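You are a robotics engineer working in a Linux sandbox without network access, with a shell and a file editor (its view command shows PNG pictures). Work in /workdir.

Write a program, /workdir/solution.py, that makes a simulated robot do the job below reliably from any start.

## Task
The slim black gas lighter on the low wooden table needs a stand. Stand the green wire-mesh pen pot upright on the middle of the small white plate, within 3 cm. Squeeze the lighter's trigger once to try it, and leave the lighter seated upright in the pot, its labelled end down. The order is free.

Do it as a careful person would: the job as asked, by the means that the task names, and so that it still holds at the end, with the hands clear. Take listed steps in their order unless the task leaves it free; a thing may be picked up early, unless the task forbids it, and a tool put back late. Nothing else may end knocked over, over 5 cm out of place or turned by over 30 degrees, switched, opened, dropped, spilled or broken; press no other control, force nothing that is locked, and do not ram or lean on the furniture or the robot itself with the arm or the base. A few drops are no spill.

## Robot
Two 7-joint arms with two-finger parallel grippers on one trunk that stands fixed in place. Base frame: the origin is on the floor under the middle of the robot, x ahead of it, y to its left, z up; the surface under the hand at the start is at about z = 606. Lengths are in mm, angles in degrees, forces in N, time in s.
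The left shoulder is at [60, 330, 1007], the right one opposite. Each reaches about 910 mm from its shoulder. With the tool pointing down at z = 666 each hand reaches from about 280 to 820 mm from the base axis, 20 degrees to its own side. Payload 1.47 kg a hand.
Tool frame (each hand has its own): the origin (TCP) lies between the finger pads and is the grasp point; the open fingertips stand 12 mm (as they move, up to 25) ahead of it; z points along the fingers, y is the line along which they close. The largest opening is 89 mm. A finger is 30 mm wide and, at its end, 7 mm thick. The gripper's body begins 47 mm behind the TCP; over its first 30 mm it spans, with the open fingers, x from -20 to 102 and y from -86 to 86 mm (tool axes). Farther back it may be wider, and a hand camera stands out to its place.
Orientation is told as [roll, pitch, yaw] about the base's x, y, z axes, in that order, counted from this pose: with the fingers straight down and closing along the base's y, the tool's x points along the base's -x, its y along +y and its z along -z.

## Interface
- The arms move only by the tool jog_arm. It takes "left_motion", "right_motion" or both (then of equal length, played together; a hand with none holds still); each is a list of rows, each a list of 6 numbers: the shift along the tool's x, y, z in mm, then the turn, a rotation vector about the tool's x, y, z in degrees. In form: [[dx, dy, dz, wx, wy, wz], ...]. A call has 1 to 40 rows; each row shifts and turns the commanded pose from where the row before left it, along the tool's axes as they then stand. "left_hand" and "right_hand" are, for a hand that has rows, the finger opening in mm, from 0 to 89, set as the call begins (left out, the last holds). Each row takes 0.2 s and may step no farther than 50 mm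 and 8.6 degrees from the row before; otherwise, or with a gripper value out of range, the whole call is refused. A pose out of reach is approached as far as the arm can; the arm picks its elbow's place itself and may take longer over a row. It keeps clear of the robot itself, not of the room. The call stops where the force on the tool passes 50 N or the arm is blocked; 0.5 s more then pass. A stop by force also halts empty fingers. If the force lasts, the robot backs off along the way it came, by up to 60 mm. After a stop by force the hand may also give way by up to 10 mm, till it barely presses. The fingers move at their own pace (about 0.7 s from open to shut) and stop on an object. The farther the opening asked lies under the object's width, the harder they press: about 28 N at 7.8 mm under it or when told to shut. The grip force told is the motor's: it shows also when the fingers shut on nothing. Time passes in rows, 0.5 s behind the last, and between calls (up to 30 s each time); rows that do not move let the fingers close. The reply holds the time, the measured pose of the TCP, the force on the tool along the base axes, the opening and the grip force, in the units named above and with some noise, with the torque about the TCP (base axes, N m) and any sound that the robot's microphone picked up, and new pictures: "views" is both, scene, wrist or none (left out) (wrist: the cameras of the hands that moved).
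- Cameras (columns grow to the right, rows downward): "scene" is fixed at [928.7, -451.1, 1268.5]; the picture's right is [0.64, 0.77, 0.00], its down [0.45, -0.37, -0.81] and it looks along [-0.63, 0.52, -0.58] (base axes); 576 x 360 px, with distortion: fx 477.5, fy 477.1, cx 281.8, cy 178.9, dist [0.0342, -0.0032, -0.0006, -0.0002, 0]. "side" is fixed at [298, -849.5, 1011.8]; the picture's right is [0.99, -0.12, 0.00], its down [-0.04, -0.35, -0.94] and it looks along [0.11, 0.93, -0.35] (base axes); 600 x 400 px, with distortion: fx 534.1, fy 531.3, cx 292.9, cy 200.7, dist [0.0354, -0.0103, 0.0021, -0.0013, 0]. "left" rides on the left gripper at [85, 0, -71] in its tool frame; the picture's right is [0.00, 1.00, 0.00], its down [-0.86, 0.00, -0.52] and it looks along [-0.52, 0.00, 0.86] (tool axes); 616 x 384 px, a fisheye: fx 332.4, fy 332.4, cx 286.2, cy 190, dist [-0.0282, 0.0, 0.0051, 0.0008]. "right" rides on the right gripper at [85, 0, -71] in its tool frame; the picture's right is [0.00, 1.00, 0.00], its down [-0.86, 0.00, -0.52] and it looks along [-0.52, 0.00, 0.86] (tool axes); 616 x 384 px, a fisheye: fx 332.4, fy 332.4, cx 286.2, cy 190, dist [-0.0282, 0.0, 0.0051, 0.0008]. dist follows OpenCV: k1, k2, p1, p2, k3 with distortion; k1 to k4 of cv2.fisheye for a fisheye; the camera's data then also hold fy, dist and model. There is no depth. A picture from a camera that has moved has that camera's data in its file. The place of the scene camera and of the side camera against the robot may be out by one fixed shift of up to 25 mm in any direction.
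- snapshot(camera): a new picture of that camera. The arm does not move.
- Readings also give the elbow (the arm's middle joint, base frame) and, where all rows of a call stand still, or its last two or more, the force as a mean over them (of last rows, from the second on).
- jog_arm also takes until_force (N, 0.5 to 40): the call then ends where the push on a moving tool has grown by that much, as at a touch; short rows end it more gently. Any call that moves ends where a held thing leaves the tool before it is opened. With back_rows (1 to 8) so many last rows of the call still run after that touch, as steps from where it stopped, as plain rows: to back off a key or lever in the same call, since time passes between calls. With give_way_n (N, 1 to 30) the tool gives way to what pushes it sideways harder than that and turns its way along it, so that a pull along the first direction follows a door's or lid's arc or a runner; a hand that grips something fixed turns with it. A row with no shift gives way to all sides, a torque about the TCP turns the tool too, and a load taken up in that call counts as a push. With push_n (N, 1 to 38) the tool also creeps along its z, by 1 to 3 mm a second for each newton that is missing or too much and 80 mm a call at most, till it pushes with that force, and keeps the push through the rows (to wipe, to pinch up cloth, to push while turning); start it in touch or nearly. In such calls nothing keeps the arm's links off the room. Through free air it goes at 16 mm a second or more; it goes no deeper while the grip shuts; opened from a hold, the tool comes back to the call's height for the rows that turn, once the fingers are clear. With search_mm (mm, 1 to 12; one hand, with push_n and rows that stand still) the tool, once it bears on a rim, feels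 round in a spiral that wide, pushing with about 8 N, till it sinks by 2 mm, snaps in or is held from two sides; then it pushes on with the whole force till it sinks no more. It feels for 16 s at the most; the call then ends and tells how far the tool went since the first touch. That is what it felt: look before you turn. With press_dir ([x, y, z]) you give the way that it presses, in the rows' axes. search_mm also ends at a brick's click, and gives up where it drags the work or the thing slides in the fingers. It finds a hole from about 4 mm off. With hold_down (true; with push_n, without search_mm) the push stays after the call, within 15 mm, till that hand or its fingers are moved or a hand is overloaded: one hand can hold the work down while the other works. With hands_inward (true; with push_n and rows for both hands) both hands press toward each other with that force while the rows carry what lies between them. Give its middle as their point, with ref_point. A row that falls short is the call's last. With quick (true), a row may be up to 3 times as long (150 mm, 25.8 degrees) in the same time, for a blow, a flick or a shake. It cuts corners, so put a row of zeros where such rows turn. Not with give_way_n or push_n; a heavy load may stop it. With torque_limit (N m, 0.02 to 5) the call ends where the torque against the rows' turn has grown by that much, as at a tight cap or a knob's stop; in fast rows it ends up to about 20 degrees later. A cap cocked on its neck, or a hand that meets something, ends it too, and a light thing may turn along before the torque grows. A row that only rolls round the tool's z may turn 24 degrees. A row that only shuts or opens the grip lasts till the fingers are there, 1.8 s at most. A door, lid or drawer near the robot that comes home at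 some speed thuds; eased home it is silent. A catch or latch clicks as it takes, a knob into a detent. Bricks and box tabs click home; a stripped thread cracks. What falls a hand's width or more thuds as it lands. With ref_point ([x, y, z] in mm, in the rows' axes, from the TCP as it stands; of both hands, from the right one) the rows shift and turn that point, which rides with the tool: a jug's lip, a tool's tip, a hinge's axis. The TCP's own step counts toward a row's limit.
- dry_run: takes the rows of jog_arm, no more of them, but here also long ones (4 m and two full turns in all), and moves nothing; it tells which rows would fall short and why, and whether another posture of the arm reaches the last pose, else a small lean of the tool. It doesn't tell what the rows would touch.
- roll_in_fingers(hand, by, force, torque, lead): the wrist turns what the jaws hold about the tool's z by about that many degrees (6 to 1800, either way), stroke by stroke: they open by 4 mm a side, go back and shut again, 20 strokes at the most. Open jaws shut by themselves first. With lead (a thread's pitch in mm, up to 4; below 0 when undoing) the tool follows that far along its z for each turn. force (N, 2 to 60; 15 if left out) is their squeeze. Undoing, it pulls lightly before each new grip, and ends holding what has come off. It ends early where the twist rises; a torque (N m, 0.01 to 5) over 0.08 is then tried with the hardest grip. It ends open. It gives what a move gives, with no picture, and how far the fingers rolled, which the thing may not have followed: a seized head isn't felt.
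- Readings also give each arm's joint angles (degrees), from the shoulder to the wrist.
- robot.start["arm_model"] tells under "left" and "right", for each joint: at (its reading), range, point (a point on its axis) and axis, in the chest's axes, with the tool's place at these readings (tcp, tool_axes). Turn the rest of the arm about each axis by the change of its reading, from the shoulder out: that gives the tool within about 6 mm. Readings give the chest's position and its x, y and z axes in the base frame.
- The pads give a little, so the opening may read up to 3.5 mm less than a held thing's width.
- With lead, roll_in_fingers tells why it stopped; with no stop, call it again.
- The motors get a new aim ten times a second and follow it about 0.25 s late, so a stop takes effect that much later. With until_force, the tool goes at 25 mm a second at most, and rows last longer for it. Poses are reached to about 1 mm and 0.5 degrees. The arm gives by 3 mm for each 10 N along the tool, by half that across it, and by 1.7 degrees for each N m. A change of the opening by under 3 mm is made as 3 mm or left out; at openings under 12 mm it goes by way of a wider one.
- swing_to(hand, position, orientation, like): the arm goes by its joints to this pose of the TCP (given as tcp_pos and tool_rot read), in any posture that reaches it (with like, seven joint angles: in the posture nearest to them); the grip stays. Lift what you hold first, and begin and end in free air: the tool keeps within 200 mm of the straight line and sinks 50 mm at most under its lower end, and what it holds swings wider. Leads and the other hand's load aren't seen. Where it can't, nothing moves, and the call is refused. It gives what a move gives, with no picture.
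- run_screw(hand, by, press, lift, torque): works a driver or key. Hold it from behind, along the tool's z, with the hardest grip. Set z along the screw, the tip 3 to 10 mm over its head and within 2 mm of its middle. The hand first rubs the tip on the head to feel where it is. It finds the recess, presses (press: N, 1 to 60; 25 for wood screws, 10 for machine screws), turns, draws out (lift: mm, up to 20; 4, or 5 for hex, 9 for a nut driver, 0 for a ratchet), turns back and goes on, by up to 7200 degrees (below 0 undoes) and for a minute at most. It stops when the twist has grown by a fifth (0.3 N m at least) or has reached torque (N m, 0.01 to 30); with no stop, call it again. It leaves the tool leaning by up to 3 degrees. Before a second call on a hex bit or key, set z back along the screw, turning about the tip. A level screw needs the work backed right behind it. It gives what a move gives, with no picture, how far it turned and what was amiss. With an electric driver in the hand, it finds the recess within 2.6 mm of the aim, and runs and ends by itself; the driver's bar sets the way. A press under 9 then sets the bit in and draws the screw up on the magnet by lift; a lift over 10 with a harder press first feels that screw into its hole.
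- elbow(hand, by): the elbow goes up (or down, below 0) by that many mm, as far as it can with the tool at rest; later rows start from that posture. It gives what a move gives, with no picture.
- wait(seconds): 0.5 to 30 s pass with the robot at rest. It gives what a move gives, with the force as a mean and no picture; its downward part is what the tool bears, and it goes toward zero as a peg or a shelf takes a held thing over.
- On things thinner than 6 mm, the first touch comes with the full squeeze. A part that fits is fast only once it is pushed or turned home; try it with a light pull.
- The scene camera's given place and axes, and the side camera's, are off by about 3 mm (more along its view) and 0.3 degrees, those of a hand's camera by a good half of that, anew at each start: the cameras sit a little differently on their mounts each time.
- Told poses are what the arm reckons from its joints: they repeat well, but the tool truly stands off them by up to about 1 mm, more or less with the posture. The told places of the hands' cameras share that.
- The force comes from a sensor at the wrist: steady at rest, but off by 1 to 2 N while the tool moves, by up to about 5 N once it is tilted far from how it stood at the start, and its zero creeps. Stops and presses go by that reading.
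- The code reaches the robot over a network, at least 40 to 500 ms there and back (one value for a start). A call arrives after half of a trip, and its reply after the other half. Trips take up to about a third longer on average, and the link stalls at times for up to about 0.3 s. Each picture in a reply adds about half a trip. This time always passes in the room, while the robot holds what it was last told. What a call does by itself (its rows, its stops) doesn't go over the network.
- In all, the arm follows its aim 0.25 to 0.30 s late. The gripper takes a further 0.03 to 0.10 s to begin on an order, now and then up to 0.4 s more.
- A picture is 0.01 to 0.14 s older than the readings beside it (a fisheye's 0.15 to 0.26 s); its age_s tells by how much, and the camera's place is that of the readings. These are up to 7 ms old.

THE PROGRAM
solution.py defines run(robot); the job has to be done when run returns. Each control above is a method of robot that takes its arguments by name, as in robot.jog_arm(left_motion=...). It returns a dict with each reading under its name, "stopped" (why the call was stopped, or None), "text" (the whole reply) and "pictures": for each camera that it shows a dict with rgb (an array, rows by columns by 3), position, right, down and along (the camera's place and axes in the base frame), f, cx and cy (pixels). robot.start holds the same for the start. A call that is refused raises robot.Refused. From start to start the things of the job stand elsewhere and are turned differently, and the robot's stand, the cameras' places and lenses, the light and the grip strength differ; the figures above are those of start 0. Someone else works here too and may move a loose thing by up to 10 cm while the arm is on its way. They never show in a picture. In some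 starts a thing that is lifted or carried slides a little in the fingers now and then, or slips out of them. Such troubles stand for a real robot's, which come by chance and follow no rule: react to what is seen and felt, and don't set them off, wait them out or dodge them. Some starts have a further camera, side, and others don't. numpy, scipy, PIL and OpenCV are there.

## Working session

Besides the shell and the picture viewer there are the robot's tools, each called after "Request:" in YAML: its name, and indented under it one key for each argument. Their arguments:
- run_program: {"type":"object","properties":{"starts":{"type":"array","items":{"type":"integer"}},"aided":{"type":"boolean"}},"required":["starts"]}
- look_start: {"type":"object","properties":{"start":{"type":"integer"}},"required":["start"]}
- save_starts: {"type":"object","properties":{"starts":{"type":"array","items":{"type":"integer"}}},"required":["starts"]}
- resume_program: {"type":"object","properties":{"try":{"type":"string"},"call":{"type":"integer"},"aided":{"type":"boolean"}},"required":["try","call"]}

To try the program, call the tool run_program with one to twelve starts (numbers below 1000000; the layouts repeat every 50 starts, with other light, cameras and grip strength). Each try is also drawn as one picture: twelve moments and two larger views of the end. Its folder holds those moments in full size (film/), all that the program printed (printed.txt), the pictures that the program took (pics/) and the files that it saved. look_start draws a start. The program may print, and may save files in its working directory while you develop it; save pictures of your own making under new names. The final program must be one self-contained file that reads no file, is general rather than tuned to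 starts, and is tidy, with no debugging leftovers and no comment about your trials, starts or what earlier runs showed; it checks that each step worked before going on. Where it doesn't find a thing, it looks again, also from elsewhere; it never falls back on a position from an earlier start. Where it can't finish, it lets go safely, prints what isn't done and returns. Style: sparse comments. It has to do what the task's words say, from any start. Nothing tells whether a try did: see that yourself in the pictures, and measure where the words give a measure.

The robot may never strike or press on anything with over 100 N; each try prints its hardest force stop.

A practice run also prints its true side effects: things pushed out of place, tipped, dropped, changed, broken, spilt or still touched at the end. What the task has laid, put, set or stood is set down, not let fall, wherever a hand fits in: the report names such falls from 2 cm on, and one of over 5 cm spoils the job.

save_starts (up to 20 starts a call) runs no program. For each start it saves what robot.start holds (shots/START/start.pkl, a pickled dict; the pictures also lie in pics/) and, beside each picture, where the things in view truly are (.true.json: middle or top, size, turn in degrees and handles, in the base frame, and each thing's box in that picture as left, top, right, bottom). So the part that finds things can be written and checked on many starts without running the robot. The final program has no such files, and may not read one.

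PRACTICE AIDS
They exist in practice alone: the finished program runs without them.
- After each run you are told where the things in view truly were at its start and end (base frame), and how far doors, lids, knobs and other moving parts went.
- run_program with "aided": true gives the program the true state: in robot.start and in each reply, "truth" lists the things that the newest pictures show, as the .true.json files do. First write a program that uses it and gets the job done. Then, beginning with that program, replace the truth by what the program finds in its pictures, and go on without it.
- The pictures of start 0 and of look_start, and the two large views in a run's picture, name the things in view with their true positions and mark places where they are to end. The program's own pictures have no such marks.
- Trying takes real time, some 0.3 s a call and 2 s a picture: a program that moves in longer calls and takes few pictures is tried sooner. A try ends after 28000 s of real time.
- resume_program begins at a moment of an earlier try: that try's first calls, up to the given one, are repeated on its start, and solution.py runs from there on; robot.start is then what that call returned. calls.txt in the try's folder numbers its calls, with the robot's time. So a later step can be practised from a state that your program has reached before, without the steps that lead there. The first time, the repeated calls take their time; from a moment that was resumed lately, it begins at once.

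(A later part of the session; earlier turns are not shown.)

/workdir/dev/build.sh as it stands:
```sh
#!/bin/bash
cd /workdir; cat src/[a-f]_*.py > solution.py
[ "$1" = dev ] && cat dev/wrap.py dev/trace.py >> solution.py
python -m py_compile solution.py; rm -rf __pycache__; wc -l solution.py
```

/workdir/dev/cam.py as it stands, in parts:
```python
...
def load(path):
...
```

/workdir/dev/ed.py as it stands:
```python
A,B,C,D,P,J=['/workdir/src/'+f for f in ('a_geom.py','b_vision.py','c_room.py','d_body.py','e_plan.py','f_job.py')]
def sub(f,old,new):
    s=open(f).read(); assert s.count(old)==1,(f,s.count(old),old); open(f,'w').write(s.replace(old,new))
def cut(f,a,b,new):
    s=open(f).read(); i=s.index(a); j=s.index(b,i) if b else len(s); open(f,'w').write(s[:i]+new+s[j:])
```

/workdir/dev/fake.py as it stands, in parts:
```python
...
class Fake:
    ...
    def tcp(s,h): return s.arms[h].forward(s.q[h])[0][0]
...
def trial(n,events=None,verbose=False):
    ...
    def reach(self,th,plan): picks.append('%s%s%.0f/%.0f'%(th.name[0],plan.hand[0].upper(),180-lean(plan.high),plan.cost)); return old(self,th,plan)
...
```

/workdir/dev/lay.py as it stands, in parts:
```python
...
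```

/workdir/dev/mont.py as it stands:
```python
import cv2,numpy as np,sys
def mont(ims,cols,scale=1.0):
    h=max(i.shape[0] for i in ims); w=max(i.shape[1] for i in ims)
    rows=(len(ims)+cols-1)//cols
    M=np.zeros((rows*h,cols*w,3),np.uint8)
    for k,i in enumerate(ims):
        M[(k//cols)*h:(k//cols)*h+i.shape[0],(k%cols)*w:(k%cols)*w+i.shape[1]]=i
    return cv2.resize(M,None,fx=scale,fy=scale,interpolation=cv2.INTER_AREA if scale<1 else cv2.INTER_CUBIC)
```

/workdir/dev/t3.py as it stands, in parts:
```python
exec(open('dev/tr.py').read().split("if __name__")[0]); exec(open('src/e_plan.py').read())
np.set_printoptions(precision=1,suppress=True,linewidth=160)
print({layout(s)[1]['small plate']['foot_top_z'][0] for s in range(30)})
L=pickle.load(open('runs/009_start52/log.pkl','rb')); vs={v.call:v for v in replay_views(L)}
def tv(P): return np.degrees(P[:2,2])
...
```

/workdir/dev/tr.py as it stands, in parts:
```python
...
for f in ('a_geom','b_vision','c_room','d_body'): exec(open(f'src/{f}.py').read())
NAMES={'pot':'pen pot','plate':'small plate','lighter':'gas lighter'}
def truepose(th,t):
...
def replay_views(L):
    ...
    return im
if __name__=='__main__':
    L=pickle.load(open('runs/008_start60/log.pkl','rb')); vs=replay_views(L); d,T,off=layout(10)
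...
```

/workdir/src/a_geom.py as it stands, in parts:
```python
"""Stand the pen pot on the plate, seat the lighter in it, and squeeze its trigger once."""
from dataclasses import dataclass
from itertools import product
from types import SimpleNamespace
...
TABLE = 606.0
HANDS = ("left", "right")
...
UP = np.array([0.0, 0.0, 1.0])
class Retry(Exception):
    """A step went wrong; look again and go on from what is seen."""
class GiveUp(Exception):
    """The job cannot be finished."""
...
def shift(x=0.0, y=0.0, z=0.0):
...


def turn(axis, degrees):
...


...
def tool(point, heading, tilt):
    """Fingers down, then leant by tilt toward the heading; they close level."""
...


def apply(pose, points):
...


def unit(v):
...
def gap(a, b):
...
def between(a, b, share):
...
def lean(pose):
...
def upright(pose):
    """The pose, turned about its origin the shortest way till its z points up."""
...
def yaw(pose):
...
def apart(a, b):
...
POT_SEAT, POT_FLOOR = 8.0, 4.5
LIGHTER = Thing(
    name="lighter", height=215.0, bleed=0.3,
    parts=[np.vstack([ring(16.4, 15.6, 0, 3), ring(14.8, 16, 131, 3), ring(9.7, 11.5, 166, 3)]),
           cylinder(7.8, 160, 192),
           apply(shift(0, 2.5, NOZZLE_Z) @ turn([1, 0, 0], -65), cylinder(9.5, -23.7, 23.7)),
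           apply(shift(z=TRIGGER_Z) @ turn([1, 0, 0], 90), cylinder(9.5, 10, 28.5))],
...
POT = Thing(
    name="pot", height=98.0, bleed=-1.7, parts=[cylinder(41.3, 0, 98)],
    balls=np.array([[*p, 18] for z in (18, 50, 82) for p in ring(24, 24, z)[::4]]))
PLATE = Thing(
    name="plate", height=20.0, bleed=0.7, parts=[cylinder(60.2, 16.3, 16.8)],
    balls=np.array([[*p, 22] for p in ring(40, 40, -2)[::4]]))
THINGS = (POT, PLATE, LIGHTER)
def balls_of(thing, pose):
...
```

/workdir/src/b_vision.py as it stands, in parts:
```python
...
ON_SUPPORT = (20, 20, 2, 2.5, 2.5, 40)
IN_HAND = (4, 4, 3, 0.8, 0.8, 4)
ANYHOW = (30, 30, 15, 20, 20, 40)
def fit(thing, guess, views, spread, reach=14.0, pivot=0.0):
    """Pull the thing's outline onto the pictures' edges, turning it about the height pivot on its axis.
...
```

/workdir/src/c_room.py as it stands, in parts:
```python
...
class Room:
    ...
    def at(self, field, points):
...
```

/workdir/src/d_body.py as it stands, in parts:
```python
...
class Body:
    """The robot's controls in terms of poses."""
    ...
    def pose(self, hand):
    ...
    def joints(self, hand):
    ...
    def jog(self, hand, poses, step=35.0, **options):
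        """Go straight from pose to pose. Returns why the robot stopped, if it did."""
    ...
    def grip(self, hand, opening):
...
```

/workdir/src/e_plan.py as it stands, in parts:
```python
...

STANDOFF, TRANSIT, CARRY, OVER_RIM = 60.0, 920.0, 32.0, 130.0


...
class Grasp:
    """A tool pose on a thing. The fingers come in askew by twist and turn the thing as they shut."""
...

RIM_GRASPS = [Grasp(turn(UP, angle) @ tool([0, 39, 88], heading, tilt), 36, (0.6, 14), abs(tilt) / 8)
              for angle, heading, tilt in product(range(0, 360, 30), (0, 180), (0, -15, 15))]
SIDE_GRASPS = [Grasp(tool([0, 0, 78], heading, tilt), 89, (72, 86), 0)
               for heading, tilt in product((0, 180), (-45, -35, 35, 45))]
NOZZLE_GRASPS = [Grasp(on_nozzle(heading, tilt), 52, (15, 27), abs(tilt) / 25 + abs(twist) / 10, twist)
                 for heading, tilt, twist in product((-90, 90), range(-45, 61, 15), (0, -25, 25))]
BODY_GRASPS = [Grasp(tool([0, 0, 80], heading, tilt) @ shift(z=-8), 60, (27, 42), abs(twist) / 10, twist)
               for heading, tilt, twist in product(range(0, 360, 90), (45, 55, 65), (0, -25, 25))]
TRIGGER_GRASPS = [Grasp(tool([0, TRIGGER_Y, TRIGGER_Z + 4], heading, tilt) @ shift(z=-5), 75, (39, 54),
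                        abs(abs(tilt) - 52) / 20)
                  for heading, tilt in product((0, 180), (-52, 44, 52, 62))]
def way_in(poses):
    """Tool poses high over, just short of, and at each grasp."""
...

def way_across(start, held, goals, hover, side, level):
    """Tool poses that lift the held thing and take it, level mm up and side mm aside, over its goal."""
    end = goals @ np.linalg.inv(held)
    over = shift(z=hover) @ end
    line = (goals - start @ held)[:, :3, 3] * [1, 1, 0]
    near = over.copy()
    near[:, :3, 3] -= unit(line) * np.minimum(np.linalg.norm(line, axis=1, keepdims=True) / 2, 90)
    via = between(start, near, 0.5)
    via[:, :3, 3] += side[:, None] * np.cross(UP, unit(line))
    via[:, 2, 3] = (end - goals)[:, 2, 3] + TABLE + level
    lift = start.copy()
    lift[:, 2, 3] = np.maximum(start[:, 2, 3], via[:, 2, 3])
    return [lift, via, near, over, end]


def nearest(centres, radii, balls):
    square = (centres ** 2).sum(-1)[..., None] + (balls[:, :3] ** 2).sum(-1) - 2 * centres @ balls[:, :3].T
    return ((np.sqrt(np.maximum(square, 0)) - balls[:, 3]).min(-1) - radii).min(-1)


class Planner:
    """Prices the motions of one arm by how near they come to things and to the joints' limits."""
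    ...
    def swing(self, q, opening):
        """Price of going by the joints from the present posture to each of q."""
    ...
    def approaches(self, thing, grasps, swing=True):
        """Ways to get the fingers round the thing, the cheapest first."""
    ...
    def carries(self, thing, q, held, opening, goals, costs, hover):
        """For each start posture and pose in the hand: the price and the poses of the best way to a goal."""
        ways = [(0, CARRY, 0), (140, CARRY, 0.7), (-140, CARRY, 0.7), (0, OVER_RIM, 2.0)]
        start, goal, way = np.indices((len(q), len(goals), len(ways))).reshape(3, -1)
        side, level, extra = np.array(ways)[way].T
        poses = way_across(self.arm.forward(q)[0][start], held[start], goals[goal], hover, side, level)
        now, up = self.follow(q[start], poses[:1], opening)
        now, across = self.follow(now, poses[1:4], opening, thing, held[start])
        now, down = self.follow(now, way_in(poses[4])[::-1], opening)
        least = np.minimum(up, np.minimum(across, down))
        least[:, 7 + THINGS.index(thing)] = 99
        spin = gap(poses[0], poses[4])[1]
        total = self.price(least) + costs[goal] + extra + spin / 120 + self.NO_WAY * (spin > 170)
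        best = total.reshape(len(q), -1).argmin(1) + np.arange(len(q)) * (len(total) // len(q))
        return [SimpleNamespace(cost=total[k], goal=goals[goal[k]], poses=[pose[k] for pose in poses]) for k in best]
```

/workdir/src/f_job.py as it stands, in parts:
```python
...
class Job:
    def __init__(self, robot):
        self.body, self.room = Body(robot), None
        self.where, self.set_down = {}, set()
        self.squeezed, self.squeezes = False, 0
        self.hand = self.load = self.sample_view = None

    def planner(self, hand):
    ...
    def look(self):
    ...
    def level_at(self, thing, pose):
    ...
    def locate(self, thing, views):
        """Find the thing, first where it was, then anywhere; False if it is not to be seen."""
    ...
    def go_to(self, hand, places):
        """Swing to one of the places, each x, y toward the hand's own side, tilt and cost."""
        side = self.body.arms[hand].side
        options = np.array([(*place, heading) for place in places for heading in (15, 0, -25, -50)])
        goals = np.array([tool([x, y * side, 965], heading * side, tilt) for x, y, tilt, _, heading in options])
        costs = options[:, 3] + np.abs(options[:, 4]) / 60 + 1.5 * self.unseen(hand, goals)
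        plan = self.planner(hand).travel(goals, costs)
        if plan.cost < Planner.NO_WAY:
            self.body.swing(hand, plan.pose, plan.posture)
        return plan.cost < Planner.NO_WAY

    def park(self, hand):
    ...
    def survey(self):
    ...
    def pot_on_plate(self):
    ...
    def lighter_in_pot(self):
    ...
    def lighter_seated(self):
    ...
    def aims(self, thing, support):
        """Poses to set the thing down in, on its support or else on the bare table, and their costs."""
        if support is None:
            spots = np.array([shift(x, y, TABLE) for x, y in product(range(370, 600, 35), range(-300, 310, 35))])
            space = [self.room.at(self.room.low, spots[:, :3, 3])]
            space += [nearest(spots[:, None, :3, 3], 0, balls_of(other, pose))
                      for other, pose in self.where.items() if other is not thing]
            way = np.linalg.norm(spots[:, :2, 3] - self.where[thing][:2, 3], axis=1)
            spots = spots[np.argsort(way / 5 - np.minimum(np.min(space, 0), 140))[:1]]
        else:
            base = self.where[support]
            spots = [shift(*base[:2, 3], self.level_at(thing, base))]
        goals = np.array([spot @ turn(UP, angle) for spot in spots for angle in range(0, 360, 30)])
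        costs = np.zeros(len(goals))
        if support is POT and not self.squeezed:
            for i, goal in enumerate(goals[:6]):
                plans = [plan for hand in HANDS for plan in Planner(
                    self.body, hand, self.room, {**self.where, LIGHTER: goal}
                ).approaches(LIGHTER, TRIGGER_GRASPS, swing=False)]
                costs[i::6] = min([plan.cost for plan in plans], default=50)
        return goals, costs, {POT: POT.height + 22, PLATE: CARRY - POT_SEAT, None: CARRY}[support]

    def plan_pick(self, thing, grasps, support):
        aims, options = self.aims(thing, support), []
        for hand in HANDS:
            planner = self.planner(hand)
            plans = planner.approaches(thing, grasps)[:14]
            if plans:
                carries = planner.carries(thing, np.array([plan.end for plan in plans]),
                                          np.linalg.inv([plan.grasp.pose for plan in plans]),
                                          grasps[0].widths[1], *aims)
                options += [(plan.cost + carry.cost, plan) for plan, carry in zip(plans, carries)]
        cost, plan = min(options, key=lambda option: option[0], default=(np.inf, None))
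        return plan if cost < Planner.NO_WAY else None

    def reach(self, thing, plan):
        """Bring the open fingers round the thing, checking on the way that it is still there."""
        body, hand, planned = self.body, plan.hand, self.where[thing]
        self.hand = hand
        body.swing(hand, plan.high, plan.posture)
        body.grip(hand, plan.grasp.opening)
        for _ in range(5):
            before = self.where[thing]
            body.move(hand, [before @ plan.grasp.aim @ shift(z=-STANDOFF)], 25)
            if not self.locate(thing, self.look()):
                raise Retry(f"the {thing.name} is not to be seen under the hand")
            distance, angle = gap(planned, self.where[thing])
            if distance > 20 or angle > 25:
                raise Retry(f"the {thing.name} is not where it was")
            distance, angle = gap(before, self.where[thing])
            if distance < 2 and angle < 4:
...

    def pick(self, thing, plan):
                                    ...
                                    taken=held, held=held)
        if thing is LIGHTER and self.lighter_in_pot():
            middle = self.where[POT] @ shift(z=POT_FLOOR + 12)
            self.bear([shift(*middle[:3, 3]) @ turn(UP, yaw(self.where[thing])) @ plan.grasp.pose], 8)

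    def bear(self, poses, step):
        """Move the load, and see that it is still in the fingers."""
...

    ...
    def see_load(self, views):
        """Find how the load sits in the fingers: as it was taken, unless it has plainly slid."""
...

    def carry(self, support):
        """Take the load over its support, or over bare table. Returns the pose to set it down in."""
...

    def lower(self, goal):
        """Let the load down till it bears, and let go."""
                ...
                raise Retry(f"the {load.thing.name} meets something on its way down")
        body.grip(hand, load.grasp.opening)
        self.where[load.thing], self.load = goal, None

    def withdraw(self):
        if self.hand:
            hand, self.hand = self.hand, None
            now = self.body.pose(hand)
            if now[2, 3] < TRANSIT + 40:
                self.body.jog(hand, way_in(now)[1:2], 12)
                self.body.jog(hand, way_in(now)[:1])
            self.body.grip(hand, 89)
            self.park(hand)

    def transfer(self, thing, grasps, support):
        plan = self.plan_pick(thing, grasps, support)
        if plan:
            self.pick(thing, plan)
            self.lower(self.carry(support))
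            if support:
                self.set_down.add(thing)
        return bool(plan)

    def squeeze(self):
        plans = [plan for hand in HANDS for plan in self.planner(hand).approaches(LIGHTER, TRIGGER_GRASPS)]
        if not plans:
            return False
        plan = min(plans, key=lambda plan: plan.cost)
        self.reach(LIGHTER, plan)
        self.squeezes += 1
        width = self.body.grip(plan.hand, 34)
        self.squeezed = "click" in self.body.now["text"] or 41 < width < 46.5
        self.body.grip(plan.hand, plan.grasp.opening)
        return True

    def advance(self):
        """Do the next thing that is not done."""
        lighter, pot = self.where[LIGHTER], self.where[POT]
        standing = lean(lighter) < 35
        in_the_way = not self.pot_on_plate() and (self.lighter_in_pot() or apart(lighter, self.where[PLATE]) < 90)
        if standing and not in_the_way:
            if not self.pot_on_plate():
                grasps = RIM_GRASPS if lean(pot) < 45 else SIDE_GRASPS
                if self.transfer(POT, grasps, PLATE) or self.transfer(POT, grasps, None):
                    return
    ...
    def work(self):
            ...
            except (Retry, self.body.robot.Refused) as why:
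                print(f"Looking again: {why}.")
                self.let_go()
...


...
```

View /workdir/v/a.png

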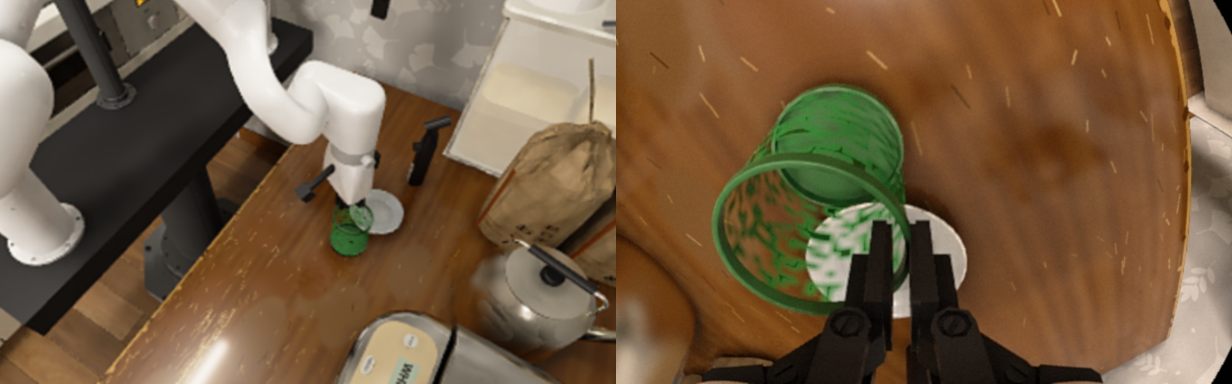

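```bash
cd /workdir && cat > dev/t5.py <<'EOF'
exec(open('dev/tr.py').read().split("if __name__")[0]); exec(open('src/e_plan.py').read())
np.set_printoptions(precision=1,suppress=True,linewidth=160)
for run in ('009_start52','010_start2','010_start53','010_start64'):
  L=pickle.load(open(f'runs/{run}/log.pkl','rb')); vs={v.call:v for v in replay_views(L)}
  g=[i for i,(n,k,r) in enumerate(L) if n=='jog_arm' and k.get('left_hand',k.get('right_hand'))==0][1]; h=int('right_hand' in L[g][1])
  pre=vs[g-3+h]; th=LIGHTER; T={t['name']:t for t in pre.truth if 'centre' in t}; P0=truepose(th,T[NAMES[th.name]])
  b=Body.__new__(Body); b.now=L[g][2]; held=np.linalg.inv(b.pose(HANDS[h]))@P0
  V=[vs[g+2],vs[g+3]]; G=V[h].tcp@held; t=[t for t in V[h].truth if t['name']=='gas lighter'][0]
  cen=lambda P:apply(P,np.array([[0,2,107.5]]))[0]-t['centre']
  print(run,'nominal',cen(G),'tilt %.1f/%d'%(lean(G),t['tilt']),'other hits %.0f'%fit(th,G,[V[1-h]],IN_HAND).hits)
  for sp in (IN_HAND,(4,4,12,.8,.8,4),ANYHOW):
    print('   ',*['%s l%.1f s%.0f |'%(cen(f.pose),lean(f.pose),f.score) for dz in (0,10,20) for f in [fit(th,shift(z=dz)@G,V,sp,14,196)]])
EOF
python dev/t5.py
```

```text
009_start52 nominal [-0.   0.1  0.3] tilt 0.9/1 other hits 55
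    [-3.9 -2.6 -0.2] l1.3 s88 | [-4.4 -3.2  2.8] l1.3 s83 | [-2.8 -1.7 17.7] l1.3 s47 |
    [-3.9 -2.5 -0.4] l1.3 s89 | [-3.9 -2.6 -0.2] l1.3 s89 | [-4.  -2.7  0. ] l1.3 s89 |
    [-4.6 -4.1  0.2] l1.9 s91 | [-4.6 -4.1  0.3] l1.9 s91 | [-4.7 -4.2  0.5] l1.8 s92 |
010_start2 nominal [1.4 0.5 3.4] tilt 0.1/1 other hits 48
    [-2.5 -2.6  3.3] l0.3 s62 | [-2.9 -2.9  7.4] l0.3 s60 | [-1.9 -2.  20.5] l0.4 s47 |
    [-2.5 -2.6  3.3] l0.3 s62 | [-2.6 -2.7  3.6] l0.3 s62 | [-2.6 -2.7  3.9] l0.3 s62 |
    [-3.5 -4.   3.4] l0.2 s59 | [-3.9 -4.4  4.2] l0.1 s65 | [-3.9 -4.4  3.9] l0.2 s64 |Traceback (most recent call last):
  File "/workdir/dev/t5.py", line 8, in <module>
    V=[vs[g+2],vs[g+3]]; G=V[h].tcp@held; t=[t for t in V[h].truth if t['name']=='gas lighter'][0]
       ~~^^^^^
KeyError: 53
```

```bash
cd /workdir && cat > /tmp/e.py <<'EOF'
exec(open('dev/ed.py').read())
sub(B,"IN_HAND = (4, 4, 3, 0.8, 0.8, 4)","IN_HAND = (4, 4, 12, 0.8, 0.8, 4)")
sub(P,"STANDOFF, TRANSIT, CARRY, OVER_RIM = 60.0, 920.0, 32.0, 130.0\n",'''STANDOFF, TRANSIT, OVER_RIM = 60.0, 920.0, 145.0
# Heights of the foot over the table. Even from the fingertips the pot hangs clear of the plate,
# and the lighter reaches the table before it can fall over.
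CARRY = {POT: 47.0, LIGHTER: 20.0}
''')
sub(P,"tool([0, 39, 88], heading, tilt)","tool([0, 39, 94], heading, tilt)")
cut(P,"def way_across","def nearest",'''def way_across(start, held, goals, hover, side, level):
    """Tool poses that take the held thing, level mm up and side mm aside, near to, over and onto its goal."""
    end = goals @ np.linalg.inv(held)
    line = (goals - start @ held)[:, :3, 3] * [1, 1, 0]
    near = end.copy()
    near[:, :3, 3] -= unit(line) * np.minimum(np.linalg.norm(line, axis=1, keepdims=True), 120)
    near[:, 2, 3] += TABLE + level - goals[:, 2, 3]
    lift = start.copy()
    lift[:, 2, 3] = np.maximum(start[:, 2, 3], near[:, 2, 3])
    via = between(lift, near, 0.5)
    via[:, :3, 3] += side[:, None] * np.cross(UP, unit(line))
    raised, over = near.copy(), end.copy()
    raised[:, 2, 3] = over[:, 2, 3] = np.maximum(near[:, 2, 3], end[:, 2, 3] + hover)
    return [lift, via, near, raised, over, end]


''')
cut(P,"        ways = [(0, CARRY","        start, goal, way","        ways = [(0, CARRY[thing], 0), (120, CARRY[thing], 0.7), (-120, CARRY[thing], 0.7), (0, OVER_RIM, 3.0)]\n")
sub(P,"poses[1:4], opening, thing","poses[1:5], opening, thing")
sub(P,"way_in(poses[4])[::-1]","way_in(poses[5])[::-1]")
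sub(P,"gap(poses[0], poses[4])","gap(poses[0], poses[5])")
sub(J,"{POT: POT.height + 22, PLATE: CARRY - POT_SEAT, None: CARRY}[support]","{POT: POT.height + 32, PLATE: CARRY[POT] - POT_SEAT, None: 20}[support]")
cut(J,"    def carry(","    def lower(",'''    def see_support(self, support, goal):
        """Look at the load and its support. Returns where the load has to be set down."""
        views, thing = self.look(), self.load.thing
        self.see_load(views)
        if support:
            if not self.locate(support, views) or lean(self.where[support]) > 7:
                raise Retry(f"the {support.name} is not to be seen standing by the {thing.name}")
            goal = shift(*self.where[support][:2, 3], self.level_at(thing, self.where[support]))
        return shift(*goal[:3, 3]) @ turn(UP, yaw(self.where[thing]))

    def carry(self, support):
        """Take the load over its support, or over bare table. Returns the pose to set it down in."""
        hand, load = self.hand, self.load
        for _ in range(4):
            goals, costs, hover = self.aims(load.thing, support)
            plan = self.planner(hand).carries(load.thing, self.body.joints(hand), load.held[None],
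                                              load.width, goals, costs, hover)[0]
            if plan.cost >= Planner.NO_WAY:
                raise Retry(f"there is no way to carry the {load.thing.name}")
            self.bear(plan.poses[:3], 22)
            if support:
                moved = apart(self.see_support(support, plan.goal), plan.goal) > 15
                if gap(load.held @ load.grasp.pose, np.eye(4))[0] > 14:
                    raise Retry(f"the {load.thing.name} has slid in the fingers")
                if moved:
                    continue
            self.bear(plan.poses[3:5], 22)
            for _ in range(4):
                goal = self.see_support(support, plan.goal)
                if apart(goal, plan.goal) > 25:
                    break
                distance, angle = gap(self.where[load.thing], shift(z=hover) @ goal)
                if distance < 1.5 and angle < 1.2:
                    return goal
                self.bear([shift(z=hover) @ goal @ np.linalg.inv(load.held)], 10)
                if distance < 5 and angle < 2:
                    return goal
        raise Retry(f"the {load.thing.name} cannot be lined up")

''')
EOF
python /tmp/e.py; (timeout 500 python dev/fake.py 0 1 2 3 4 5 6 7 8 9 10 11 12 13 14 > /tmp/a.txt & timeout 500 python dev/fake.py 15 16 17 18 19 20 21 22 23 24 25 26 27 28 29 > /tmp/b.txt; wait); cat /tmp/a.txt /tmp/b.txt | cut -c1-200
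```

```text
 0 pR15/4 lL30/7 lL62/3 | err 0 1 clicks 1 t119 cpu12 jm10  OK 
 1 pR15/6 lL0/4 lL52/3 | err 0 1 clicks 1 t112 cpu10 jm12  OK 
 2 pR0/1 lL15/3 lL52/3 | err 0 1 clicks 1 t118 cpu12 jm6  OK 
 3 pL0/1 lL45/13 lL62/3 | err 0 1 clicks 1 t118 cpu11 jm12  bin 15@56/b1 OK 
 4 pR0/2 lL0/2 lL62/3 | err 0 0 clicks 1 t111 cpu12 jm10  OK 
 5 pR0/2 lL30/8 lL62/3 | err 0 2 clicks 1 t119 cpu11 jm12  OK 
 6 pR15/3 lL0/2 lL52/3 | err 0 0 clicks 1 t109 cpu11 jm10  OK 
 7 pL0/1 lL30/5 lL62/3 | err 0 1 clicks 1 t117 cpu11 jm11  OK 
 8 pR15/5 lL15/2 lL52/3 | err 0 0 clicks 1 t108 cpu11 jm13  OK 
 9 pL0/1 lL0/2 lL52/3 | err 0 0 clicks 1 t108 cpu11 jm11  OK 
10 pR15/4 lL30/12 lL62/3 | err 0 1 clicks 1 t126 cpu10 jm9  bin -4@0/b4 wall 16@0/b23 OK 
11 pR0/1 lL15/2 lL52/3 | err 0 1 clicks 1 t110 cpu12 jm16  wall 16@0/b23 OK 
12 pR0/1 lL30/12 lR52/3 | err 0 1 clicks 1 t109 cpu11 jm8  OK 
13 pL0/1 lL0/3 lL52/3 | err 0 0 clicks 1 t118 cpu11 jm3 lJ7@1 bin 5@0/b13 OK 
14 pR0/1 lL45/12 lR44/11 | err 0 2 clicks 1 t123 cpu12 jm2 lJ7@0 bin 10@62/b4 OK 
15 pL0/3 lL0/2 lR52/3 | err 0 0 clicks 1 t114 cpu11 jm11  arm 11@None OK 
16 pR0/1 lL15/2 lL52/3 | err 0 1 clicks 1 t118 cpu11 jm12  OK 
17 pR0/1 lL0/1 lL52/3 | err 0 0 clicks 1 t111 cpu11 jm9  OK 
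18 pL0/1 lL0/10 lL52/3 | err 0 0 clicks 1 t120 cpu18 jm10  sack -8@59/b5 OK 
19 pR0/2 lL15/4 lL52/3 | err 0 1 clicks 1 t129 cpu11 jm5  OK 
20 pL0/1 lL15/3 lR52/3 | err 0 0 clicks 1 t109 cpu16 jm5  OK 
21 pR15/5 lL0/2 lR52/3 | err 0 0 clicks 1 t110 cpu16 jm10  OK 
22 pR15/3 lL0/2 lL62/3 | err 0 1 clicks 1 t121 cpu12 jm13  OK 
23 pR0/1 lL15/4 lL52/3 | err 0 1 clicks 1 t121 cpu11 jm9  OK 
24 pR0/14 lL15/4 lL52/4 | err 0 1 clicks 1 t118 cpu11 jm8  pitcher 12@36/b48 OK 
25 pR15/6 lL15/3 lL62/3 | err 0 0 clicks 1 t113 cpu11 jm7  OK 
26 pL0/1 lL0/1 lL52/3 | err 0 0 clicks 1 t116 cpu12 jm7  OK 
27 pR0/1 lL60/18 lL53/3 | err 1 1 clicks 1 t116 cpu12 jm5  sack 13@66/b5 OK 
28 pR15/4 lL30/10 lL44/13 | err 0 1 clicks 1 t107 cpu12 jm2 lJ5@102 beaker 11@0/b17 OK 
29 pR15/4 lL15/2 lL62/3 | err 0 1 clicks 1 t121 cpu11 jm15  OK 
```

```bash
cd /workdir && cat > /tmp/e.py <<'EOF'
exec(open('dev/ed.py').read())
sub(A,"from dataclasses import dataclass\n","from collections import Counter\nfrom dataclasses import dataclass\n")
sub(P,'''RIM_GRASPS = [''','''def on_body(heading, tilt):
    """The fingertips reach 14 mm past the lighter's axis, short of the table when it lies there."""
    depth = (14 - 15 * np.cos(np.radians(tilt))) / np.sin(np.radians(tilt))
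    return tool([0, 0, 80], heading, tilt) @ shift(z=depth - 25)


RIM_GRASPS = [''')
sub(P,"Grasp(tool([0, 0, 80], heading, tilt) @ shift(z=-8), 60,","Grasp(on_body(heading, tilt), 60,")
sub(J,'''        self.squeezed, self.squeezes = False, 0
''','''        self.squeezed, self.tries = False, Counter()
''')
sub(J,'''        if plan.cost < Planner.NO_WAY:
            self.body.swing(hand, plan.pose, plan.posture)
        return plan.cost < Planner.NO_WAY
''','''        if plan.cost >= Planner.NO_WAY:
            return False
        try:
            self.body.swing(hand, plan.pose, plan.posture)
        except self.body.robot.Refused:
            return False
        return True
''')
cut(J,"        if support is None:\n            spots","        if support is POT and not",'''        if support is None:
            spots = np.array([shift(x, y, TABLE) for x, y in product(range(370, 600, 35), range(-300, 310, 35))])
            space = [self.room.at(self.room.low, spots[:, :3, 3])]
            space += [nearest(spots[:, None, :3, 3], 0, balls_of(other, pose))
                      for other, pose in self.where.items() if other is not thing]
            way = np.linalg.norm(spots[:, :2, 3] - self.where[thing][:2, 3], axis=1) + np.abs(spots[:, 1, 3])
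            spots = spots[np.argsort(way / 6 - np.minimum(np.min(space, 0), 140))[[0, 4]]]
        else:
            base = self.where[support]
            spots = [shift(*base[:2, 3], self.level_at(thing, base))]
        goals = np.array([spot @ turn(UP, angle) for spot in spots for angle in range(0, 360, 30)])
        costs = np.arange(len(goals)) // 12 * 1.5
''')
sub(J,'''    def plan_pick(self''','''    def approaches(self, hand, thing, grasps):
        """Ways to take hold, the best first; one that has been tried counts as worse."""
        plans = self.planner(hand).approaches(thing, grasps)
        for plan in plans:
            plan.cost += 3 * self.tries[hand, plan.grasp]
        return sorted(plans, key=lambda plan: plan.cost)

    def plan_pick(self''')
cut(J,"            planner = self.planner(hand)\n            plans = planner.approaches","                options +=",'''            plans = self.approaches(hand, thing, grasps)[:14]
            if plans:
                carries = self.planner(hand).carries(
                    thing, np.array([plan.end for plan in plans]), np.linalg.inv([plan.grasp.pose for plan in plans]),
                    grasps[0].widths[1], *aims)
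''')
sub(J,"        self.hand = hand\n","        self.hand = hand\n        self.tries[hand, plan.grasp] += 1\n")
cut(J,"        if thing is LIGHTER and self.lighter_in_pot():\n            middle","    def bear(","\n")
cut(J,"    def see_support(","    def lower(",'''    def see_support(self, support, goal):
        """Look at the load and its support. Returns where the load has to be set down."""
        views, thing = self.look(), self.load.thing
        self.see_load(views)
        if support is POT:
            self.locate(PLATE, views)
        if support:
            if not self.locate(support, views):
                raise Retry(f"the {support.name} is not to be seen by the {thing.name}")
            if support is POT and not self.pot_on_plate():
                raise Retry("the pot no longer stands on the plate")
            goal = shift(*self.where[support][:2, 3], self.level_at(thing, self.where[support]))
        return shift(*goal[:3, 3]) @ turn(UP, yaw(self.where[thing]))

    def line_up(self, support, expected, hover):
        """Bring the load upright over its goal, which is returned; None if that has moved away."""
        for _ in range(4):
            goal = self.see_support(support, expected)
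            if apart(goal, expected) > 25:
                break
            distance, angle = gap(self.where[self.load.thing], shift(z=hover) @ goal)
            if distance > 1.5 or angle > 1.2:
                self.bear([shift(z=hover) @ goal @ np.linalg.inv(self.load.held)], 10)
            if distance < 5 and angle < 2:
                return goal
        return None

    def carry(self, support):
        """Take the load over its support, or over bare table. Returns the pose to set it down in."""
        hand, load = self.hand, self.load
        for _ in range(4):
            goals, costs, hover = self.aims(load.thing, support)
            plan = self.planner(hand).carries(load.thing, self.body.joints(hand), load.held[None],
                                              load.width, goals, costs, hover)[0]
            if plan.cost >= Planner.NO_WAY:
                raise Retry(f"there is no way to carry the {load.thing.name}")
            self.bear(plan.poses[:3], 22)
            if support:
                moved = apart(self.see_support(support, plan.goal), plan.goal) > 15
                if gap(load.held @ load.grasp.pose, np.eye(4))[0] > 14:
                    raise Retry(f"the {load.thing.name} has slid in the fingers")
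                if moved:
                    continue
            self.bear(plan.poses[3:5], 22)
            goal = self.line_up(support, plan.goal, hover)
            if goal is not None:
                return goal
        raise Retry(f"the {load.thing.name} cannot be lined up")

    def straighten(self):
        """Bring the held lighter upright within the pot. Returns the pose to set it down in."""
        middle = shift(*self.where[POT][:2, 3], self.where[POT][2, 3] + POT_FLOOR)
        self.bear([shift(z=14) @ middle @ turn(UP, yaw(self.where[LIGHTER])) @ self.load.grasp.pose], 8)
        return self.line_up(None, middle, 14)

''')
cut(J,"    def withdraw(",None,'''    def withdraw(self):
        """Back the opened fingers away and park the arm."""
        body, hand = self.body, self.hand
        high, short, now = way_in(body.pose(hand))
        if now[2, 3] < TRANSIT + 40:
            body.jog(hand, [short], 12)
            body.jog(hand, [high])
        body.grip(hand, 89)
        self.hand = None
        self.park(hand)

    def transfer(self, thing, grasps, support):
        """Set the thing on its support or on the bare table; False if there is no way."""
        plan = self.plan_pick(thing, grasps, support)
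        if not plan:
            return False
        askew = thing is LIGHTER and self.lighter_in_pot() and not self.lighter_seated()
        self.pick(thing, plan)
        goal = self.straighten() if askew else None
        self.lower(goal if support and goal is not None else self.carry(support))
        if support:
            self.set_down.add(thing)
        return True

    def squeeze(self):
        """Pinch the trigger against the lighter's back, once; False if there is no way."""
        plans = [plan for hand in HANDS for plan in self.approaches(hand, LIGHTER, TRIGGER_GRASPS)]
        if not plans:
            return False
        plan = min(plans, key=lambda plan: plan.cost)
        self.reach(LIGHTER, plan)
        self.tries["squeeze"] += 1
        width = self.body.grip(plan.hand, 34)
        self.squeezed = "click" in self.body.now["text"] or 41 < width < 46.5
        self.body.grip(plan.hand, plan.grasp.opening)
        return True

    def advance(self):
        """Do the next thing that is not done."""
        lighter, pot = self.where[LIGHTER], self.where[POT]
        standing = lean(lighter) < 35
        in_the_way = not self.pot_on_plate() and (self.lighter_in_pot() or apart(lighter, self.where[PLATE]) < 90)
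        if standing and not in_the_way:
            if not self.pot_on_plate():
                grasps = RIM_GRASPS if lean(pot) < 45 else SIDE_GRASPS
                if self.transfer(POT, grasps, PLATE) or self.transfer(POT, grasps, None):
                    return
            elif self.lighter_seated() and self.squeeze() or self.transfer(LIGHTER, NOZZLE_GRASPS, POT):
                return
        if not (standing and self.transfer(LIGHTER, NOZZLE_GRASPS, None)
                or self.transfer(LIGHTER, BODY_GRASPS, None)):
            raise GiveUp("there is no safe way to take hold")

    def let_go(self):
        """Set down what the hand still holds and take the hand away."""
        if self.load:
            try:
                self.lower(self.carry(None))
            except Retry as why:
                print(f"Letting go here: {why}.")
        if self.load:
            self.body.jog(self.hand, [shift(z=-OVER_RIM - 10) @ self.body.pose(self.hand)], 4.2, until_force=4)
            self.load = None
        if self.hand:
            if self.body.width(self.hand) < self.opening - 3:
                self.body.grip(self.hand, self.opening)
            self.withdraw()

    def work(self):
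        for rounds_left in reversed(range(18)):
            try:
                self.let_go()
                self.survey()
                if not self.undone() or not rounds_left:
                    return
                if self.tries["squeeze"] >= 3 and not self.squeezed:
                    raise GiveUp("the trigger does not give")
                self.advance()
            except (Retry, self.body.robot.Refused) as why:
                print(f"Looking again: {why}.")


def run(robot):
    job = Job(robot)
    try:
        job.work()
    except GiveUp as why:
        print(f"Stopping: {why}.")
    undone = job.undone()
    print("Not done: " + "; ".join(undone) + "." if undone else "The job is done.")
''')
sub(J,"        self.hand = hand\n","        self.hand, self.opening = hand, plan.grasp.opening\n")
sub(J,"self.hand = self.load = self.sample_view = None","self.hand = self.opening = self.load = self.sample_view = None")
sub(J,"        body.grip(hand, load.grasp.opening)\n        self.where[load.thing], self.load = goal, None","        body.grip(hand, self.opening)\n        self.where[load.thing], self.load = goal, None")
EOF
python /tmp/e.py; cat > dev/ev.py <<'EOF'
# fake trials with troubles: ev.py kind layouts...
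exec(open('dev/fake.py').read().split("if __name__")[0])
def free(s,th,P):
    b=balls_of(th,P)
    if P[0,3]<250 or P[0,3]>760: return False
    if any(nearest(b[None,:,:3],b[:,3],balls_of(o,s.P[o]))[0]<8 for o in THINGS if o is not th): return False
    return all((np.linalg.norm(np.maximum(np.maximum(lo-b[:,:3],b[:,:3]-hi),0),axis=1)-b[:,3]).min()>8 for lo,hi,_ in s.box.values())
def mover(th,rng):
    def f(s,h):
        if np.linalg.norm(s.tcp(h)[:3,3]-s.P[th][:3,3]-[0,0,th.height/2])>170 or s.t<25: return False
        for _ in range(200):
            a=rng.uniform(0,6.3); P=shift(*(rng.uniform(40,100)*np.array([np.cos(a),np.sin(a),0])))@s.P[th]@turn(UP,rng.uniform(-25,25))
            if free(s,th,P): s.P[th]=P; return True
    return f
def lying(th,P,a,roll):
    return shift(*P[:2,3],TABLE+(17 if th is LIGHTER else 40))@turn(UP,a)@turn([0,1,0],90)@turn(UP,roll)
def dropper(th,rng,how):
    n=[rng.integers(3,9)]
    def f(s,h):
        if not(s.hold and s.hold[1] is th): return False
        if how=='lean':
            if apart(s.P[th],s.P[POT])>4: return False
            s.P[th]=s.P[POT]@turn(UP,rng.uniform(0,360))@shift(-19,0,10)@turn([0,1,0],23)@turn(UP,rng.uniform(0,360))
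        else:
            n[0]-=1
            if n[0]>0: return False
            if how=='slide': s.hold=(h,th,np.linalg.inv(s.tcp(h))@shift(z=-19)@s.P[th]); return True
            for _ in range(300):
                P=lying(th,shift(*rng.normal(0,15,2))@s.P[th],rng.uniform(0,360),rng.choice([0,180])) if how=='lie' else shift(*rng.normal(0,4,2),TABLE-s.P[th][2,3])@upright(s.P[th])
                if free(s,th,P): break
            s.P[th]=P
        s.hold=None; s.w[h]=0; return True
    return f
def events(kind,n):
    rng=np.random.default_rng(n); th={'p':POT,'d':PLATE,'l':LIGHTER}[kind[0]]
    return {kind:mover(th,rng) if kind[1:]=='move' else dropper(th,rng,kind[1:])}
if __name__=='__main__':
    for k in sys.argv[1].split(','):
        for n in map(int,sys.argv[2:]): trial(n,events(k,n))
EOF
(timeout 550 python dev/ev.py pmove,dmove,lmove,pslide,pdrop 2 3 24 > /tmp/a.txt 2>&1 & timeout 550 python dev/ev.py lslide,llean,llie,plie 2 5 15 > /tmp/b.txt 2>&1; wait); cat /tmp/a.txt /tmp/b.txt | sed 's/Looking again/LA/g; s/ in the fingers//g' | cut -c1-230
```

```text
 2 pR0/1 pR0/1 lL15/3 lL52/3 | err 0 1 clicks 1 t130 cpu17 jm6  pmove LA: the pot is not where it was. OK 
 3 pL0/1 pL0/3 lL45/13 lL62/3 | err 0 1 clicks 1 t138 cpu15 jm12  bin 15@77/b1 arm 13@None pmove LA: the pot is not where it was. OK 
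24 pR0/14 pR0/2 lL15/4 lL52/4 | err 0 0 clicks 1 t138 cpu14 jm-1 rJ7@33 pmove LA: the pot is not where it was. OK 
 2 pR0/1 lL15/3 lL52/3 | err 0 0 clicks 1 t121 cpu14 jm6  dmove OK 
 3 pL0/1 lL45/12 lL62/3 | err 0 0 clicks 1 t115 cpu13 jm12  bin 20@57/b0 dmove OK 
24 pR0/14 lL15/4 lL52/3 | err 0 2 clicks 1 t120 cpu12 jm8  pitcher 12@36/b48 dmove OK 
 2 pR0/1 lL15/3 lL30/6 lL52/3 | err 0 1 clicks 1 t140 cpu16 jm6  lmove LA: the lighter is not where it was. OK 
 3 pL0/1 lL45/13 lL65/22 lR30/2 lR52/3 | err 0 1 clicks 1 t166 cpu18 jm10  bin 11@86/b0 sack 1@86/b1 lmove LA: the lighter is not where it was. OK 
24 pR0/14 lL15/4 lL52/4 | err 0 1 clicks 1 t118 cpu12 jm8  pitcher 12@36/b48 lmove OK 
 2 pR0/1 pR0/1 lL15/3 lL52/3 | err 0 1 clicks 1 t159 cpu18 jm6  pslide LA: the pot has slid. OK 
 3 pL0/1 pR0/1 lL45/13 lL62/3 | err 0 1 clicks 1 t157 cpu17 jm12  bin 15@94/b1 pslide LA: the pot has slid. OK 
24 pR0/14 pL0/1 lL15/4 lL52/4 | err 0 1 clicks 1 t154 cpu17 jm8  pitcher 12@36/b48 pslide LA: the pot has slid. OK 
 2 pR0/1 pR0/1 lL15/3 lL52/3 | err 0 1 clicks 1 t138 cpu17 jm6  pdrop LA: the pot has slipped out of the fingers. OK 
 3 pL0/1 pR0/1 lL45/13 lR52/3 | err 0 1 clicks 1 t148 cpu17 jm12  bin 15@87/b1 pdrop LA: the pot has slipped out of the fingers. OK 
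24 pR0/14 pR15/4 lL15/4 lL52/4 | err 0 1 clicks 1 t146 cpu15 jm-13 rJ7@41 pitcher 12@36/b48 pdrop LA: the pot has slipped out of the fingers. OK 
 2 pR0/1 lL15/3 lL52/3 | err 0 1 clicks 1 t119 cpu14 jm6  lslide OK 
 5 pR0/2 lL30/8 lL0/1 lL62/3 | err 0 1 clicks 1 t147 cpu17 jm12  lslide LA: the lighter has slid. OK 
15 pL0/3 lL0/2 lL15/2 lL52/3 | err 0 1 clicks 1 t140 cpu17 jm11  arm 11@None lslide LA: the lighter has slid. OK 
 2 pR0/1 lL15/3 lL23/1 lL62/3 | err 0 0 clicks 1 t136 cpu22 jm6  llean LA: the lighter has slipped out of the fingers. OK 
 5 pR0/2 lL30/8 lR23/1 lL62/3 | err 0 2 clicks 1 t138 cpu21 jm12  llean LA: the lighter has slipped out of the fingers. OK 
15 pL0/3 lL0/2 lL23/2 lR52/3 | err 0 1 clicks 1 t137 cpu21 jm11  arm 11@None llean LA: the lighter has slipped out of the fingers. OK 
 2 pR0/1 lL15/3 | err 0 113 clicks 0 t85 cpu17 jm6  llie LA: the lighter has slipped out of the fingers. Stopping: there is no safe way to take hold. Not done: the lighter is not seated in the pot; the trigger is not squeezed. 
 5 pR0/2 lL30/8 lL25/4 lR0/2 lL52/3 | err 0 0 clicks 1 t178 cpu24 jm12  llie LA: the lighter has slipped out of the fingers. OK 
15 pL0/3 lL0/2 | err 0 195 clicks 0 t78 cpu16 jm11  arm 11@None llie LA: the lighter has slipped out of the fingers. Stopping: there is no safe way to take hold. Not done: the lighter is not seated in the pot; the trigger is not s
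 2 pR0/1 lL15/3 lL15/2 lL0/2 lL0/2 lL30/2 | err 149 358 clicks 0 t513 cpu89 jm6  plie LA: the pot has slipped out of the fingers. Not done: the pot is not on the plate; the lighter is not seated in the pot; the trigger is not sque
 5 pR0/2 pL45/4 pR0/1 pR0/1 lL30/8 lL62/3 | err 0 1 clicks 1 t210 cpu23 jm12  plie LA: the pot has slipped out of the fingers. LA: the plate is not to be seen by the pot. LA: the plate is not to be seen by the pot. OK 
15 pL0/3 lL0/2 lL15/2 lL0/2 lR0/2 lL15/2 | err 135 322 clicks 0 t488 cpu72 jm11  arm 11@None plie LA: the pot has slipped out of the fingers. Not done: the pot is not on the plate; the lighter is not seated in the pot; the trigger
```

```bash
cd /workdir && dev/build.sh dev
```

```text
1230 solution.py
```

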